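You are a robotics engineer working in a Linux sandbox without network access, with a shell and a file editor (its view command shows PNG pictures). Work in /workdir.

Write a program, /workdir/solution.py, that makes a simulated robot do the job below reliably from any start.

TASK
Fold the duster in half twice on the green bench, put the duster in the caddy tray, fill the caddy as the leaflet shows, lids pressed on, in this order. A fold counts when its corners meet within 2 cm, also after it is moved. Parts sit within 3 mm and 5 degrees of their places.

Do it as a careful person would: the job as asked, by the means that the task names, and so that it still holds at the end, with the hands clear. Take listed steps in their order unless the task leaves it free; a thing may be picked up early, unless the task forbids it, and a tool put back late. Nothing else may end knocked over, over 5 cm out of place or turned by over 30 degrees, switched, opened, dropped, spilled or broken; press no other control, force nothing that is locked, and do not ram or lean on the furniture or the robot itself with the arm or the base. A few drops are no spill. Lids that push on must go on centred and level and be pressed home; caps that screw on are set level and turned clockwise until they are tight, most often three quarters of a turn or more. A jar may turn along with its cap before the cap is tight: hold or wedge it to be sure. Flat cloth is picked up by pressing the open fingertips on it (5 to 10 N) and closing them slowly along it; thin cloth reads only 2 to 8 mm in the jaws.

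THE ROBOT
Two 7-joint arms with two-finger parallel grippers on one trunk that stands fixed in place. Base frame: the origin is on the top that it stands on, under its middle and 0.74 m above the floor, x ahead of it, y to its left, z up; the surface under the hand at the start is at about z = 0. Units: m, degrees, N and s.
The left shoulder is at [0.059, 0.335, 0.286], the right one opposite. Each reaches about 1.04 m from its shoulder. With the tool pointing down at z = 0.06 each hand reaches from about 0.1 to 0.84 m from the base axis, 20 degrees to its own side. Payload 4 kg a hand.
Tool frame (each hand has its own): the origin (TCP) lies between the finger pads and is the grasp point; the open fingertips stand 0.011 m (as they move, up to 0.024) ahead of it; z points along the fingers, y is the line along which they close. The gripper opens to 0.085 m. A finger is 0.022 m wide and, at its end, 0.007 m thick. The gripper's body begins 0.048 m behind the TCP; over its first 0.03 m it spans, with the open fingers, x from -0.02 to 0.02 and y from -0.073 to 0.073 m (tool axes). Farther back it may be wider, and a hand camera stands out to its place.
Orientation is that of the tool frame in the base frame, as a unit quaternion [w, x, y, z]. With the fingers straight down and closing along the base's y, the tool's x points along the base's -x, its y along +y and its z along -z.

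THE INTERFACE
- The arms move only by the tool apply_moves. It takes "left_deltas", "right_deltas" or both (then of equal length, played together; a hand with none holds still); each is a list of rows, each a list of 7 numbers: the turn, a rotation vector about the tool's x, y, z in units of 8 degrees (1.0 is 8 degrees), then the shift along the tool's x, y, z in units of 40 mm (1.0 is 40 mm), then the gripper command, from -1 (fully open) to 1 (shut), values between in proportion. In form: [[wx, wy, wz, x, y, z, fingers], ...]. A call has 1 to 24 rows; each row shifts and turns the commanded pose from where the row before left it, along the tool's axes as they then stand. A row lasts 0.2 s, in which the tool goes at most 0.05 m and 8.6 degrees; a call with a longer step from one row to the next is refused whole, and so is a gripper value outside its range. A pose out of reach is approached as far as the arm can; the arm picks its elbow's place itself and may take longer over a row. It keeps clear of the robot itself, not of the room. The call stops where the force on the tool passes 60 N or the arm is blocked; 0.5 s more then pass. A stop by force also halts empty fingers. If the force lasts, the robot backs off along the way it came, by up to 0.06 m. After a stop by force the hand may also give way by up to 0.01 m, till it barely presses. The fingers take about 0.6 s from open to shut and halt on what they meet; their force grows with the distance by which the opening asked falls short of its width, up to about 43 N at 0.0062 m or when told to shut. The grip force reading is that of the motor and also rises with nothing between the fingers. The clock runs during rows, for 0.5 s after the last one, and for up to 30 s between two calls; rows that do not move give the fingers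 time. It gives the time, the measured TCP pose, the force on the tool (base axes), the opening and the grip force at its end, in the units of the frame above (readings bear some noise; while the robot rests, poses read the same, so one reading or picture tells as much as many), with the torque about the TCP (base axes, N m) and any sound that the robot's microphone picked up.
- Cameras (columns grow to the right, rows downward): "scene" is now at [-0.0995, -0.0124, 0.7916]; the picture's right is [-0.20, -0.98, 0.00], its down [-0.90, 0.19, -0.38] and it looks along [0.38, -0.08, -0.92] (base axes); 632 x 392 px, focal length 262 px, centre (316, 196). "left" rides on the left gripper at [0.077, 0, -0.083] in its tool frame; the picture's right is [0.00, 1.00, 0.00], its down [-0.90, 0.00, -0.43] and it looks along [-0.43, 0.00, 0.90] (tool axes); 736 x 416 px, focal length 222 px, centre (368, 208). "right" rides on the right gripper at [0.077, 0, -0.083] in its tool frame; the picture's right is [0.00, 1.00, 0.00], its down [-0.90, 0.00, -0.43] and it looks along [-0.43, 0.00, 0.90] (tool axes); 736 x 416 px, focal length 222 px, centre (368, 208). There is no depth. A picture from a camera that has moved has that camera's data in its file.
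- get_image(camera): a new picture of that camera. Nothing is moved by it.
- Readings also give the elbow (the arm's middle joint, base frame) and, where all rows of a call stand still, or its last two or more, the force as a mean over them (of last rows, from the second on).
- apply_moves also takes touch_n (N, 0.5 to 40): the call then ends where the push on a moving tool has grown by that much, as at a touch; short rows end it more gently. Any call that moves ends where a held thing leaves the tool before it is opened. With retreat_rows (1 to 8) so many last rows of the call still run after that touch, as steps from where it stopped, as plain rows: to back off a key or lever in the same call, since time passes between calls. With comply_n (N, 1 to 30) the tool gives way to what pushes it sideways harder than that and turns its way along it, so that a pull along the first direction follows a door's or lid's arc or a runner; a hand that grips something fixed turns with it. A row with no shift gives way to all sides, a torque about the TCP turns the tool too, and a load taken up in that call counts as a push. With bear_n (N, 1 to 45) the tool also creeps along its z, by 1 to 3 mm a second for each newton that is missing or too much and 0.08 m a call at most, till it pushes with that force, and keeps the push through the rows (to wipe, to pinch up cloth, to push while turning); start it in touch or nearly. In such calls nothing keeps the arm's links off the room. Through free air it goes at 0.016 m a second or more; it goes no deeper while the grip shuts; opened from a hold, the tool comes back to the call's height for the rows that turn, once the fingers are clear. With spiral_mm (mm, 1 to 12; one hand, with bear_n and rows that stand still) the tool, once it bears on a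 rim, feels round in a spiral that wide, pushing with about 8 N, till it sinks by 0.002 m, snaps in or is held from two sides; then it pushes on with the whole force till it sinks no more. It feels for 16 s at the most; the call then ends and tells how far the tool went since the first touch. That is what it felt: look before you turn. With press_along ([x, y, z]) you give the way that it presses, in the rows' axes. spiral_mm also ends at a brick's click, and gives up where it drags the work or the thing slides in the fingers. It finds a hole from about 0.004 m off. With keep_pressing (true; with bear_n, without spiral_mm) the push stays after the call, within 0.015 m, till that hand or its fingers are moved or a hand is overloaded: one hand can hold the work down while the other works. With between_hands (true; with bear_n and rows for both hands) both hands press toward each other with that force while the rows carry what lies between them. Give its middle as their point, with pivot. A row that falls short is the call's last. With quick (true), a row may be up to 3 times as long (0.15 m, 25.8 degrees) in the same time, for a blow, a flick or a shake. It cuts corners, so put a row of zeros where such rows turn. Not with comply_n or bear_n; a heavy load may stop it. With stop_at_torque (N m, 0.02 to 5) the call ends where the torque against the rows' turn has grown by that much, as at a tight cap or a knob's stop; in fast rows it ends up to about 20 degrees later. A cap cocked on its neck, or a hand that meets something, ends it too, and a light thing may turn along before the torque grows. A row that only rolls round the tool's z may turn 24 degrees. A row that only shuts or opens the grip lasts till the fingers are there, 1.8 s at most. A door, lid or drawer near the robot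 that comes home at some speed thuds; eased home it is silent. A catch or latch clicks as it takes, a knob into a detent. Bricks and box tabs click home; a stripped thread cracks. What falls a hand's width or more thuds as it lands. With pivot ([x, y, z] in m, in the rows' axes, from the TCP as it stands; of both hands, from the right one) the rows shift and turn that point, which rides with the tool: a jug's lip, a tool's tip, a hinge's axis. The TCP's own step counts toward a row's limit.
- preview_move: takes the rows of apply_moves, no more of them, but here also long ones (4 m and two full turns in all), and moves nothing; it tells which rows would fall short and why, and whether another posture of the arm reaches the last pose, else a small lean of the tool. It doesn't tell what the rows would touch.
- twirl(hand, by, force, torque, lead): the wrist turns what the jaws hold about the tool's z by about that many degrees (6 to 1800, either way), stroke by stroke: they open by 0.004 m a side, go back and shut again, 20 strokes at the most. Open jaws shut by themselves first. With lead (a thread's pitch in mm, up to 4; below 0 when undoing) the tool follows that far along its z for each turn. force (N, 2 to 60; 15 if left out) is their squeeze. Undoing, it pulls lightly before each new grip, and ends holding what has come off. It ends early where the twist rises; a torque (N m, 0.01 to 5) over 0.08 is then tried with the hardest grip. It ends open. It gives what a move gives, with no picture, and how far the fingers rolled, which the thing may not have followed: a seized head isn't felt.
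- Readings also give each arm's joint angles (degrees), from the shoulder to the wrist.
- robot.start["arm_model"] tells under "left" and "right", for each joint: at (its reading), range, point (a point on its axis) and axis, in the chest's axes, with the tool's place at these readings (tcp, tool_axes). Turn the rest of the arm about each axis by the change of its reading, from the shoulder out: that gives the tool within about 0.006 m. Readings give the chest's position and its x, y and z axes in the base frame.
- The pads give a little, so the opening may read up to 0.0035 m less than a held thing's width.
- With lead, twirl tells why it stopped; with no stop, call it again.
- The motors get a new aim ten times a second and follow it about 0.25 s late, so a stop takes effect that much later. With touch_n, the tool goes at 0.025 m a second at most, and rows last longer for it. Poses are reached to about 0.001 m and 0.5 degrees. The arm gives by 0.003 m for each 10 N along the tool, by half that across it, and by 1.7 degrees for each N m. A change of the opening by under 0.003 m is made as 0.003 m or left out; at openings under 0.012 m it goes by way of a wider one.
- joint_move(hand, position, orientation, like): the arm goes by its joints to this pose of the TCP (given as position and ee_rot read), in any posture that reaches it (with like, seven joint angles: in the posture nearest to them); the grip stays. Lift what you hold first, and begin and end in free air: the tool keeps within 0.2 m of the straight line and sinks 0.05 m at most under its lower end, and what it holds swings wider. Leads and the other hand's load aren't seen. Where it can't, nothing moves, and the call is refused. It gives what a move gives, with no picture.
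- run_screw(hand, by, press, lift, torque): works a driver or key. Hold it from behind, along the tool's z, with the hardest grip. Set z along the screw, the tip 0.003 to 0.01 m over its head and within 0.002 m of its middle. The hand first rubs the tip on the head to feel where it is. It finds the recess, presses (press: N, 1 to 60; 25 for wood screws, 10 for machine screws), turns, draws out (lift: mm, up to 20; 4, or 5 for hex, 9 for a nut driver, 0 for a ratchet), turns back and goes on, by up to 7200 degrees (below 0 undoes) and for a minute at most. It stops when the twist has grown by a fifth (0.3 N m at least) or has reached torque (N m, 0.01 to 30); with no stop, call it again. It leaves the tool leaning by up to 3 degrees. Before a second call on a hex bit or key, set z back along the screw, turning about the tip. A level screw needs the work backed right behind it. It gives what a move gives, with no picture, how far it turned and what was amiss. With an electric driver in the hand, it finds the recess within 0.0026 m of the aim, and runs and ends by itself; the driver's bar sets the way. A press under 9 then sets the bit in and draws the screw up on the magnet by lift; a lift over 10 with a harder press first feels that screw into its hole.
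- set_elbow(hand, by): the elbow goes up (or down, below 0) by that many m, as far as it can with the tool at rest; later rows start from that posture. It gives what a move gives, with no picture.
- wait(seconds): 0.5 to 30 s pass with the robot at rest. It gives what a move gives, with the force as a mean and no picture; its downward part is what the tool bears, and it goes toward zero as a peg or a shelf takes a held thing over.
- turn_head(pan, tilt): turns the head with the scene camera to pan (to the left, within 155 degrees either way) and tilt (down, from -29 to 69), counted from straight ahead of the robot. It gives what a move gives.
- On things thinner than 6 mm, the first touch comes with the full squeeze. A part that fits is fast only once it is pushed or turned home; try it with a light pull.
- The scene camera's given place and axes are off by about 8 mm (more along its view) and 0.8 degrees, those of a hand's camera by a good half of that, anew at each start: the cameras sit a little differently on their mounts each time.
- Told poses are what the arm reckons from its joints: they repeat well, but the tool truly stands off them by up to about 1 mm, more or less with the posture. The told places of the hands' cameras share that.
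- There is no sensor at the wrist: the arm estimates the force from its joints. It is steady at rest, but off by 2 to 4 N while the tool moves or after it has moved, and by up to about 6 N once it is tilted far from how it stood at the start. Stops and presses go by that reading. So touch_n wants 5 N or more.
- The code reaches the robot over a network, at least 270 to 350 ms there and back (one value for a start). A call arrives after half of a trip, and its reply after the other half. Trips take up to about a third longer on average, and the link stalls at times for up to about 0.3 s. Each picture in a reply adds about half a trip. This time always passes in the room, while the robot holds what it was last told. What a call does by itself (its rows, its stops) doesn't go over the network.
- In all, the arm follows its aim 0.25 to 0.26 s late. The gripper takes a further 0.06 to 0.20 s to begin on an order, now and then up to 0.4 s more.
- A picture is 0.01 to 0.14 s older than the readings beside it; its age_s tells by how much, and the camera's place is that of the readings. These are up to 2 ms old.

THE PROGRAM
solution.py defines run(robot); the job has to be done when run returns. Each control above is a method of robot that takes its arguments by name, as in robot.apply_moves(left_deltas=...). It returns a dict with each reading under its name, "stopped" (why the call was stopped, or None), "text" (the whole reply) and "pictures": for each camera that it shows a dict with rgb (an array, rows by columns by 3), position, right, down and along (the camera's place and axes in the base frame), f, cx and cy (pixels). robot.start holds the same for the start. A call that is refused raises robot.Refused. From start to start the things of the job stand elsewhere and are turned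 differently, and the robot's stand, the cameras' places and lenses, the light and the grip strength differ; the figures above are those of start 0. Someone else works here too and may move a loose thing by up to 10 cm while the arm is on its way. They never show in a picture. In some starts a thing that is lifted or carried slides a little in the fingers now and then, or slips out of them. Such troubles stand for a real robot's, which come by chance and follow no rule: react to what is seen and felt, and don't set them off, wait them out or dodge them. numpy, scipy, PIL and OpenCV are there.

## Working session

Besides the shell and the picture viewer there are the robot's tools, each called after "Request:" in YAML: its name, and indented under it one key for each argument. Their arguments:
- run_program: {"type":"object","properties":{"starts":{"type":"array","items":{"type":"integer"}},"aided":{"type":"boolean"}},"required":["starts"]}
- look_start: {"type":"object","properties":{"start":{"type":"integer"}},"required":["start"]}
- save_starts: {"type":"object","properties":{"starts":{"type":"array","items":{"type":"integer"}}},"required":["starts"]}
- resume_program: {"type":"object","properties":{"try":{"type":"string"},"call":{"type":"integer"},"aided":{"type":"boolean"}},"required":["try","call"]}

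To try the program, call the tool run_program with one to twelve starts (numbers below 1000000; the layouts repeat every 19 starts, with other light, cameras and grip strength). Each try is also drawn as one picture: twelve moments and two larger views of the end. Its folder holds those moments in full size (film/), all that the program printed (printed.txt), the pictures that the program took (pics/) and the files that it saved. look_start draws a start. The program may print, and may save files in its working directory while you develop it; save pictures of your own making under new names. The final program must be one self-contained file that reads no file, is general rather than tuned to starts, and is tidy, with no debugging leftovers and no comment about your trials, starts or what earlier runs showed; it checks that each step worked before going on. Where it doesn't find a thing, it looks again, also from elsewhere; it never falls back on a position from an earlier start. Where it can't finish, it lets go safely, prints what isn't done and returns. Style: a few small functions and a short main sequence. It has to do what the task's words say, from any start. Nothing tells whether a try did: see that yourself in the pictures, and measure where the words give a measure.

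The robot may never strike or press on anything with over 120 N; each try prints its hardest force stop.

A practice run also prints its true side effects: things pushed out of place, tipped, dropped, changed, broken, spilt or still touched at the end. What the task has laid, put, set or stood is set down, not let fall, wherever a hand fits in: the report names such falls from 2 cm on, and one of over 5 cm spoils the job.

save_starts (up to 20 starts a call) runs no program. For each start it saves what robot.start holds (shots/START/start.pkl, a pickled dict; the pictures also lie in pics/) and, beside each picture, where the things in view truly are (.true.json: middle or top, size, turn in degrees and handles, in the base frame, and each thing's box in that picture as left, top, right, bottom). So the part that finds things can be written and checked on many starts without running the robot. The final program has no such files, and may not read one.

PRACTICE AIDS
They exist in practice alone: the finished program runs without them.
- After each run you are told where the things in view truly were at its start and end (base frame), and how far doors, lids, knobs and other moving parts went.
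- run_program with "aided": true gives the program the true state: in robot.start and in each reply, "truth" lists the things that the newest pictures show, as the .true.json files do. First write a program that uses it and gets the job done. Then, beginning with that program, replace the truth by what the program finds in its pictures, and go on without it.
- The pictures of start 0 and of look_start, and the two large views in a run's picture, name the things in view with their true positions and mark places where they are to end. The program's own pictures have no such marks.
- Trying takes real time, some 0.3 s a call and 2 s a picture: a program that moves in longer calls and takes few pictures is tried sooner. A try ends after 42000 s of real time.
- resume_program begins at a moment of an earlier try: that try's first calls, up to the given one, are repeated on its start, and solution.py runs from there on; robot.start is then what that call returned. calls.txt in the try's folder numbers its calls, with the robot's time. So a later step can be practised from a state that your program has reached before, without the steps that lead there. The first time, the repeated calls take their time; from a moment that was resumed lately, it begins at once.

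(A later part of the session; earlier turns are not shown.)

```bash
cd /workdir && cp src/85_cloth.py dev/old_85_v13.py && python3 - <<'EOF'
import sys; sys.path.insert(0,'dev')
from ed import *
sub('80_cloth_see','''        """By how much the distances from a corner to the other true corners miss those of a flat duster."""
        spans = np.array([norm(other.point - corner.point) for other in self.corners if other.hemmed])
        return np.abs(spans[:, None] - SIDE * np.sqrt([0, 1, 2])).min(axis=1).sum() * corner.hemmed
''','''        """By how much the distances from a corner to the other true corners fall short of those in a flat duster."""
        spans = np.array([norm(other.point - corner.point) for other in self.corners if other.hemmed and other is not corner])
        return np.maximum(SIDE * np.sqrt(1 + (spans > 1.1 * SIDE)) - spans, 0).sum() * corner.hemmed
''','''        """2 if a corner is missing, 1 if the duster is only creased, 0 if it lies quite flat."""
        return 2 if sum(corner.hemmed for corner in self.corners) < 4 else int(self.area < 0.988)
''','''        """2 if a corner is missing, 1 if the duster is only creased or pulled out of square, 0 if it lies quite flat."""
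        askew = np.ptp(norm(self.quad[:2] - self.quad[2:])) > 0.01
        return 2 if sum(corner.hemmed for corner in self.corners) < 4 else int(self.area < 0.988 or askew)
''','''    @cached_property
    def layers(self):''','''    def lower_middle(self, middle, inward):
        """The middle of the doubled duster's lower layer along its open edge. Where that layer juts out, the hems look wider."""
        depths, offset = np.arange(-0.012, 0.023, 0.0005), 0
        for along in np.outer([1, -1], np.cross(Z, inward)):
            lines = middle + np.outer(SIDE / 2 - depths, along) + np.arange(0.014, 0.04, 0.002)[:, None, None] * inward
            hem = self.at(self.any_hem + self.flat_hem, lines).mean(axis=0).clip(0.201) - 0.2
            offset += along * (np.average(depths, weights=hem) + 0.0005 * self.at(self.mask, lines).mean(axis=0).sum())
        return middle + np.clip(offset, -0.004, 0.004)

    @cached_property
    def layers(self):''',
'if 0.008 < (depth','if 0.005 < (depth')
sub('85_cloth','''    grips, up, down, off = halving(rig, ends + np.outer([-0.025, 0.012], unit(ends[0] - ends[1])), end, 88)
''','''    inward = unit(ends[1] - ends[0])
    log('ACT sk%.1f' % (1000 * (view.lower_middle(ends[0], inward) - ends[0]) @ heading(45)))
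    tips = np.array([view.lower_middle(ends[0], inward) + 0.025 * inward, ends[1] - 0.012 * inward])
    grips, up, down, off = halving(rig, tips, end, 88)
''')
swap('85_cloth',take_both_layers='''
def take_both_layers(rig, grips):
    """Pinch the doubled duster at its crease, and lift that to start a ridge in both layers for the other hand.

    That hand takes as little cloth as will do, since a wide pinch makes the top layer bulge."""
    def move(hand, height):
        rig.glide({hand: [shifted(grips[hand], height * Z)]}, 0.05)

    move("left", 0.045)
    shut_on(rig, ["right"], on_top(rig, ["right"], 7))
    for opening in (0.039, 0.043, 0.048):
        rig.jaws({"left": opening})
        for step in (("right", 0.03), ("right", 0.003), ("left", 0.005)):
            move(*step)
        shut_on(rig, ["left"], force := on_top(rig, ["left"], 5))
        move("left", 0.015)
        cnote(rig, 'pinched', HANDS)
        log('ACT G' + mm([opening, *hem_distances(look(rig, "left"), tips_of(rig)), rig.width('left') * 10]))
        if rig.width("left") > 0.003:
            return
        move("left", 0.003)
        rub(rig, ["left"], 0.045, force)
        move("left", 0.045)
    raise Trouble("the fingers hold only one layer of the duster")
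''',turn_out='''
def turn_out(rig, view, fold, way, depth):
    """Lift the duster beside a tucked corner and sweep it inward, so that the bench turns the corner out; then draw it back.

    A mere dog-ear springs open when it is pinched crosswise."""
    inset, across, small = np.clip(2 * depth - 0.055, 0.024, 0.056), np.cross(Z, way), depth < 0.015
    height, sweep = inset + 0.016, 1.5 * inset + 0.011
    if small:
        inset, height, sweep = 0.032, 0.02, 0.012
    spots = level(fold) - inset * way + np.outer(sorted(np.arange(-0.04, 0.041, 0.002), key=abs), across)
    spot = spots[np.argmax(view.at(view.mask, spots[:, None] + np.outer([-0.03, 0.03], across)).min(axis=1))]
    path = (0, 0), (0, height), (-0.4 * sweep, 0.55 * height), (-sweep, 0.008), (0.025, 0.008), (0.02, 0.005)
    if ground(rig, spot[None])[0] > 0:
        raise NoRoom("that part of the duster is not on the bench")
    yaw = facing(across if small else way)
    grip, *moves = holding(rig, [{"left": (spot + out * way + z * Z, yaw, 0, 0)} for out, z in path], square=True)
    pinch(rig, view, grip, moves)
    log(f'ACT T{depth * 1000:.0f}' + mm([rig.width('left') * 10]))
    for leg in (moves[:1], moves[1:3], moves[3:]):
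        carry(rig, leg, 0.05)
    smooth_out(rig, ["left"], 0 * way)
    return view.middle + 0.02 * way
''')
sub('dev/notes.py',"s+='off '+mm(","s+=f'D{norm(C[0]-C[2])*1000:.0f}/{norm(C[1]-C[3])*1000:.0f} q{np.ptp(norm(view.quad[:2]-view.quad[2:]))*1000:.0f} a{view.area:.3f} off '+mm(")
EOF
cat > dev/t_flaw.py <<'EOF'
import sys; sys.path.insert(0,'/workdir/dev')
from views import *
for key,P,d in views(*sys.argv[1:]):
    if not d or d['lies_open']<.9: continue
    V=TopView(P,centre(P,d)); C=np.array(d['own_corners'])*1000
    print(key,d['lies_open'],'%.3f'%V.area,'D %.0f/%.0f'%tuple(norm(C[:2]-C[2:])),'q %.0f'%(np.ptp(norm(V.quad[:2]-V.quad[2:]))*1000),'flaws',V.flaws,{int(np.argmin(norm(C-1000*c.point))):round(V.slack(c)*1000) for c in V.corners},[round(t[2]*1000) for t in V.tucks()])
EOF
python3 dev/t_flaw.py 094 | cut -c1-110
```

```text
190/64 0.98 0.982 D 420/405 q 15 flaws 1 {0: 1, 3: 18, 2: 14, 1: 20} []
190/79 0.99 0.992 D 422/407 q 15 flaws 1 {0: 5, 3: 12, 2: 4, 1: 16} []
193/84 0.96 0.973 D 420/399 q 22 flaws 1 {0: 12, 3: 27, 2: 9, 1: 30} []
193/99 0.96 0.963 D 422/373 q 29 flaws 1 {0: 1, 3: 73, 2: 47, 1: 44} []
193/114 0.98 0.985 D 422/402 q 20 flaws 1 {0: 9, 3: 19, 2: 5, 1: 23} []
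193/129 0.96 0.972 D 422/383 q 27 flaws 1 {0: 1, 3: 57, 2: 36, 1: 38} []
211/67 0.97 0.975 D 418/402 q 17 flaws 1 {0: 7, 3: 28, 2: 14, 1: 21} []
211/83 0.98 0.988 D 423/406 q 17 flaws 1 {0: 6, 3: 15, 2: 4, 1: 17} []
211/98 0.99 0.992 D 423/405 q 18 flaws 1 {0: 1, 3: 13, 2: 9, 1: 16} []
213/65 0.95 0.956 D 342/403 q 3 flaws 2 {0: 1, 3: 12, 1: 13} [40]
213/80 0.97 0.980 D 365/414 q 2 flaws 2 {0: 0, 3: 2, 2: 0, 1: 2} [33]
213/100 0.94 0.952 D 384/411 q 10 flaws 2 {0: 2, 3: 7, 2: 0, 1: 9} [40]
213/115 0.99 1.000 D 411/413 q 7 flaws 0 {0: 5, 3: 8, 2: 10, 1: 8} []
214/81 0.98 0.984 D 420/403 q 17 flaws 1 {0: 4, 3: 18, 2: 10, 1: 21} []
214/101 1.0 1.001 D 421/412 q 9 flaws 0 {0: 2, 3: 9, 2: 3, 1: 4} []
215/67 0.95 0.955 D 419/395 q 31 flaws 1 {0: 1, 3: 36, 2: 22, 1: 23} []
215/82 0.98 0.988 D 424/405 q 21 flaws 1 {0: 5, 3: 12, 2: 4, 1: 18} []
218/100 0.96 0.965 D 339/417 q 21 flaws 2 {0: 2, 3: 0, 2: 0, 1: 3} []
218/115 0.99 0.999 D 417/415 q 1 flaws 0 {0: 3, 3: 3, 2: 3, 1: 3} []
220/85 0.97 0.977 D 353/413 q 5 flaws 2 {0: 2, 3: 4, 1: 3} [38]
220/100 1.0 0.996 D 416/412 q 4 flaws 0 {0: 8, 3: 10, 2: 7, 1: 8} []
220/117 1.0 1.002 D 420/413 q 6 flaws 0 {0: 4, 3: 6, 2: 0, 1: 6} []
223/80 0.98 0.983 D 423/401 q 21 flaws 1 {0: 8, 3: 19, 2: 6, 1: 23} []
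223/95 0.98 0.985 D 423/402 q 20 flaws 1 {0: 0, 3: 16, 2: 11, 1: 22} []
223/112 0.98 0.988 D 424/402 q 21 flaws 1 {0: 6, 3: 16, 2: 4, 1: 20} []
223/127 0.98 0.988 D 424/403 q 20 flaws 1 {0: 0, 3: 16, 2: 10, 1: 20} []
224/69 0.93 0.942 D 390/395 q 12 flaws 2 {0: 5, 3: 19, 2: 0, 1: 19} [35]
224/85 0.99 0.998 D 417/412 q 6 flaws 0 {0: 1, 3: 9, 2: 5, 1: 3} []
226/104 0.93 0.935 D 418/325 q 49 flaws 2 {0: 1, 2: 8, 1: 7} []
226/119 1.0 1.003 D 419/391 q 9 flaws 2 {0: 0, 2: 2, 1: 2} [17]
226/134 1.0 1.004 D 422/390 q 12 flaws 2 {0: 1, 2: 0, 1: 1} [15]
226/149 0.98 0.991 D 420/382 q 16 flaws 2 {0: 2, 2: 1, 1: 4} [23]
226/164 1.0 1.005 D 420/391 q 7 flaws 2 {0: 0, 2: 0, 1: 0} [15]
```

```bash
cd /workdir && python3 - <<'EOF'
import sys; sys.path.insert(0,'dev')
from ed import *
sub('dev/t_flaw.py',"[round(t[2]*1000) for t in V.tucks()]","[(round(t[2]*1000),int((~V.rim[1]&(norm(V.outline-t[0])<.03)).sum())) for t in V.tucks()]")
EOF
python3 dev/t_flaw.py 094 | grep -v '\[\]$' | cut -c1-110
```

```text
213/65 0.95 0.956 D 342/403 q 3 flaws 2 {0: 1, 3: 12, 1: 13} [(40, 46)]
213/80 0.97 0.980 D 365/414 q 2 flaws 2 {0: 0, 3: 2, 2: 0, 1: 2} [(33, 36)]
213/100 0.94 0.952 D 384/411 q 10 flaws 2 {0: 2, 3: 7, 2: 0, 1: 9} [(40, 28)]
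220/85 0.97 0.977 D 353/413 q 5 flaws 2 {0: 2, 3: 4, 1: 3} [(38, 44)]
224/69 0.93 0.942 D 390/395 q 12 flaws 2 {0: 5, 3: 19, 2: 0, 1: 19} [(35, 12)]
226/119 1.0 1.003 D 419/391 q 9 flaws 2 {0: 0, 2: 2, 1: 2} [(17, 13)]
226/134 1.0 1.004 D 422/390 q 12 flaws 2 {0: 1, 2: 0, 1: 1} [(15, 13)]
226/149 0.98 0.991 D 420/382 q 16 flaws 2 {0: 2, 2: 1, 1: 4} [(23, 13)]
226/164 1.0 1.005 D 420/391 q 7 flaws 2 {0: 0, 2: 0, 1: 0} [(15, 13)]
```

```bash
cd /workdir && python3 - <<'EOF'
import sys; sys.path.insert(0,'dev')
from ed import *
sub('80_cloth_see','''the way out, and how deep it lies."""''','''the way out, and the fold's length."""''',
'''                if 0.005 < (depth := norm(places[k] - fold)) < 0.045:
                    yield fold, unit(places[k] - fold + 0.05 * square[k]), depth
''','''                if 0.005 < norm(places[k] - fold) < 0.045:
                    yield fold, unit(places[k] - fold + 0.05 * square[k]), CELL * np.sum(norm(self.outline[~self.rim[1]] - fold) < 0.03)
''')
swap('85_cloth',turn_out='''
def turn_out(rig, view, fold, way, length):
    """Lift the duster beside a tucked corner and sweep it inward, so that the bench turns the corner out; then draw it back.

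    A mere dog-ear springs open when it is pinched crosswise."""
    across = np.cross(Z, way)
    inset, height, sweep, lines = (0.026, 0.042, 0.05, [way, across]) if length > 0.022 else (0.032, 0.02, 0.012, [across])
    spots = level(fold) - inset * way + np.outer(sorted(np.arange(-0.04, 0.041, 0.002), key=abs), across)
    spot = spots[np.argmax(view.at(view.mask, spots[:, None] + np.outer([-0.03, 0.03], across)).min(axis=1))]
    path = (0, 0), (0, height), (-0.4 * sweep, 0.55 * height), (-sweep, 0.008), (0.025, 0.008), (0.02, 0.005)
    for line in lines if ground(rig, spot[None])[0] == 0 else ():
        with suppress(NoRoom):
            grip, *moves = holding(rig, [{"left": (spot + out * way + z * Z, facing(line), 0, 0)} for out, z in path], square=True)
            pinch(rig, view, grip, moves)
            log(f'ACT T{length * 1000:.0f}' + 'x' * (line is across) + mm([rig.width('left') * 10]))
            for leg in (moves[:1], moves[1:3], moves[3:]):
                carry(rig, leg, 0.05)
            smooth_out(rig, ["left"], 0 * way)
            return view.middle + 0.02 * way
    log('ACT noT')
    raise NoRoom("the tucked corner is out of reach")
''')
EOF
cat > dev/exp33.py <<'EOF'
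@guarded
def run(robot):
    src,n=open('/workdir/dev/queue.txt').read().split(); rig,m=resumed(robot,src); EX['n']=20-int(n)
    do_duster(rig,m)
EOF
bash dev/build.sh dev/notes.py dev/exp16.py dev/exp_res.py dev/exp33.py; echo "094_start226 8" > dev/queue.txt
```

```text
DUPLICATES ['overview', 'fill_caddy', 'run']
```

Request:
resume_program:
  try: "094_start226"
  call: 134
  aided: true

```text
start 226: the program ran to its end; ended at 551 s after 163 calls; force stops 0; side effects: none; picture: runs/096_start226/film.png
truly, at the start (base frame, m): duster middle [0.287, 0.331, 0.019], its own corners [[0.209, 0.269, 0.007], [0.201, 0.356, 0.014], [0.368, 0.34, 0.001], [0.315, 0.235, 0.001]], 22% lying open; green bench top [0.325, -0.135, 0.0], turned 90.0 degrees; caddy tray top [0.365, -0.078, 0.018], turned 90.0 degrees; small oil bottle middle [0.415, -0.406, 0.053], turned -74.0 degrees; small cleaner bottle middle [0.536, -0.395, 0.015], turned -93.0 degrees; small cream bottle middle [0.281, -0.487, 0.015], turned -6.0 degrees; polish tin middle [0.149, 0.041, 0.022], turned -87.0 degrees; polish tin middle [0.157, -0.11, 0.026], turned 176.0 degrees; shine brush middle [0.206, -0.333, 0.028], turned 171.0 degrees; polish knob middle [0.235, -0.421, 0.035], turned -57.0 degrees; polish lid middle [0.2, -0.267, 0.017], turned 90.0 degrees; polish lid middle [0.2, -0.181, 0.017], turned 90.0 degrees; caddy leaflet middle [0.612, -0.114, 0.133], turned -85.0 degrees; care caddy middle [0.365, -0.157, 0.026], turned -90.0 degrees; caddy board middle [0.315, -0.205, 0.006], turned -90.0 degrees
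truly, at the end (base frame, m): duster middle [0.317, 0.164, 0.004], its own corners [[0.249, 0.237, 0.014], [0.261, 0.238, 0.001], [0.248, 0.236, 0.003], [0.249, 0.233, 0.011]], 27% lying open; green bench top [0.325, -0.135, 0.0], turned 90.0 degrees; caddy tray top [0.365, -0.078, 0.018], turned 90.0 degrees; small cream bottle middle [0.281, -0.487, 0.015], turned -6.0 degrees; polish tin middle [0.149, 0.041, 0.022], turned -87.0 degrees; polish tin middle [0.157, -0.11, 0.026], turned 176.0 degrees; shine brush middle [0.206, -0.333, 0.028], turned 171.0 degrees; polish knob middle [0.235, -0.421, 0.035], turned -57.0 degrees; polish lid middle [0.2, -0.267, 0.017], turned 90.0 degrees; polish lid middle [0.2, -0.181, 0.017], turned 90.0 degrees; care caddy middle [0.365, -0.157, 0.026], turned -90.0 degrees; caddy leaflet middle [0.612, -0.114, 0.133], turned -85.0 degrees; caddy board middle [0.315, -0.205, 0.006], turned -90.0 degrees; leather coin purse middle [0.355, 0.546, 0.008], turned -4.0 degrees
truly, parts that move: brown mailer right inner wall turns from 90 (shut) to 0 (open) degrees: 0 at the start, 0 to 0 on the way, 0 at the end; brown mailer right wall top turns from 90 (shut) to 0 (open) degrees: 0 at the start, 0 to 0 on the way, 0 at the end; brown mailer right lid wing turns from 90 (shut) to 0 (open) degrees: 0 at the start, 0 to 0 on the way, 0 at the end
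```

```bash
cd /workdir; grep -hE "VIEW|#|CRASH|ACT|drag|TROU" runs/096_start226/log.txt | sed 's/^\[ *[0-9]*\]//' | cut -c1-200
```

```text
 VIEW 10 t 256 L None [474,473] [291,293,291,290] bl [2,2,2,11] w 2 hem 5 open 1.0 D422/390 q12 a1.001 off [2,3,2,18] z[1,1,1,1] hhh
   drag [288,380] [280,230]
 VIEW 25 t 283 L None [407,376] [294,292,285,290] bl [4,2,2,14] w 4 hem 5 open 0.98 D419/383 q15 a0.989 off [5,1,2,20] z[1,1,1,1] hhh
 ACT noT
   drag [255,507] [250,580]
 VIEW 40 t 306 L None [371,432] [292,291,291,292] bl [2,1,2,12] w 2 hem 5 open 1.0 D420/391 q8 a1.003 off [2,2,2,19] z[1,1,1,1] hhh
 ACT T12x[23]
 VIEW 60 t 346 L None [386,412] [293,295,281,282] bl [2,4,3,3] w 4 hem 5 open 0.97 D413/399 q10 a0.974 off [1,3,3,4] z[1,1,1,1] hhhh
   drag [511,259] [587,215]
   drag [552,532] [650,580]
 VIEW 75 t 371 L None [487,471] [290,295,293,289] bl [2,2,3,4] w 2 hem 5 open 1.0 D421/406 q10 a1.004 off [2,3,1,3] z[1,1,1,1] hhhh
   drag [598,304] [660,215]
   drag [315,355] [280,230]
 VIEW 90 t 398 L None [411,374] [293,292,285,288] bl [4,3,3,3] w 8 hem 5 open 0.98 D420/399 q16 a0.987 off [5,1,1,3] z[1,1,1,4] hhhh
   drag [559,242] [648,215]
   drag [262,509] [250,580]
 VIEW 105 t 420 L None [374,431] [291,294,292,290] bl [1,3,3,4] w 2 hem 5 open 1.0 D420/409 q5 a1.007 off [3,2,2,4] z[1,1,1,1] hhhh
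 VIEW 135 t 486 L 2 [383,440] [300,148,293,149] bl [1,5,2,2] w 1 hem 8 open 0.51 GAP [5,7] z[11,3,1,7]
 ACT sk2.6
 ACT G[39,125,131,44]
```

```bash
cd /workdir && python3 - <<'EOF'
import sys; sys.path.insert(0,'dev')
from ed import *
sub('85_cloth','''    goals = [beside(rig, *place) for place in ((0.65, 0.35), (0.65, 0.56), (0.28, 0.56), (0.26, 0.35), (0.28, 0.23), (0.42, 0.23))]
''','''    places = [(0.65, 0.35), (0.65, 0.56), (0.28, 0.56), (0.26, 0.35)] + ([(0.25, 0.265)] if view.open else [(0.28, 0.23), (0.42, 0.23)])
    goals = [beside(rig, *place) for place in places]
''','''    choices += [(corner, (corner.point + 0.12 * unit(corner.point - view.middle)).clip(beside(rig, 0.25, 0.215), beside(rig, 0.66, 0.58)), 1.6)
                for corner in view.corners if corner.hemmed and view.open]
''','''    choices += [(corner, (corner.point + 0.12 * unit(corner.point - view.middle)).clip(beside(rig, 0.25, y), beside(rig, 0.66, 0.58)), 1.6)
                for corner in view.corners if corner.hemmed and view.open for y in (0.25, 0.31)]
''')
EOF
cat > dev/exp34.py <<'EOF'
def stow(rig,view): raise SystemExit
EOF
bash dev/build.sh dev/notes.py dev/exp16.py dev/exp34.py; python3 -c "
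for s in (228,229,230,231,234,235,238,240,242,244,245,246): print(s,s%19,end='; ')"
```

```text
DUPLICATES ['overview', 'stow', 'fill_caddy', 'run']
228 0; 229 1; 230 2; 231 3; 234 6; 235 7; 238 10; 240 12; 242 14; 244 16; 245 17; 246 18; 
```

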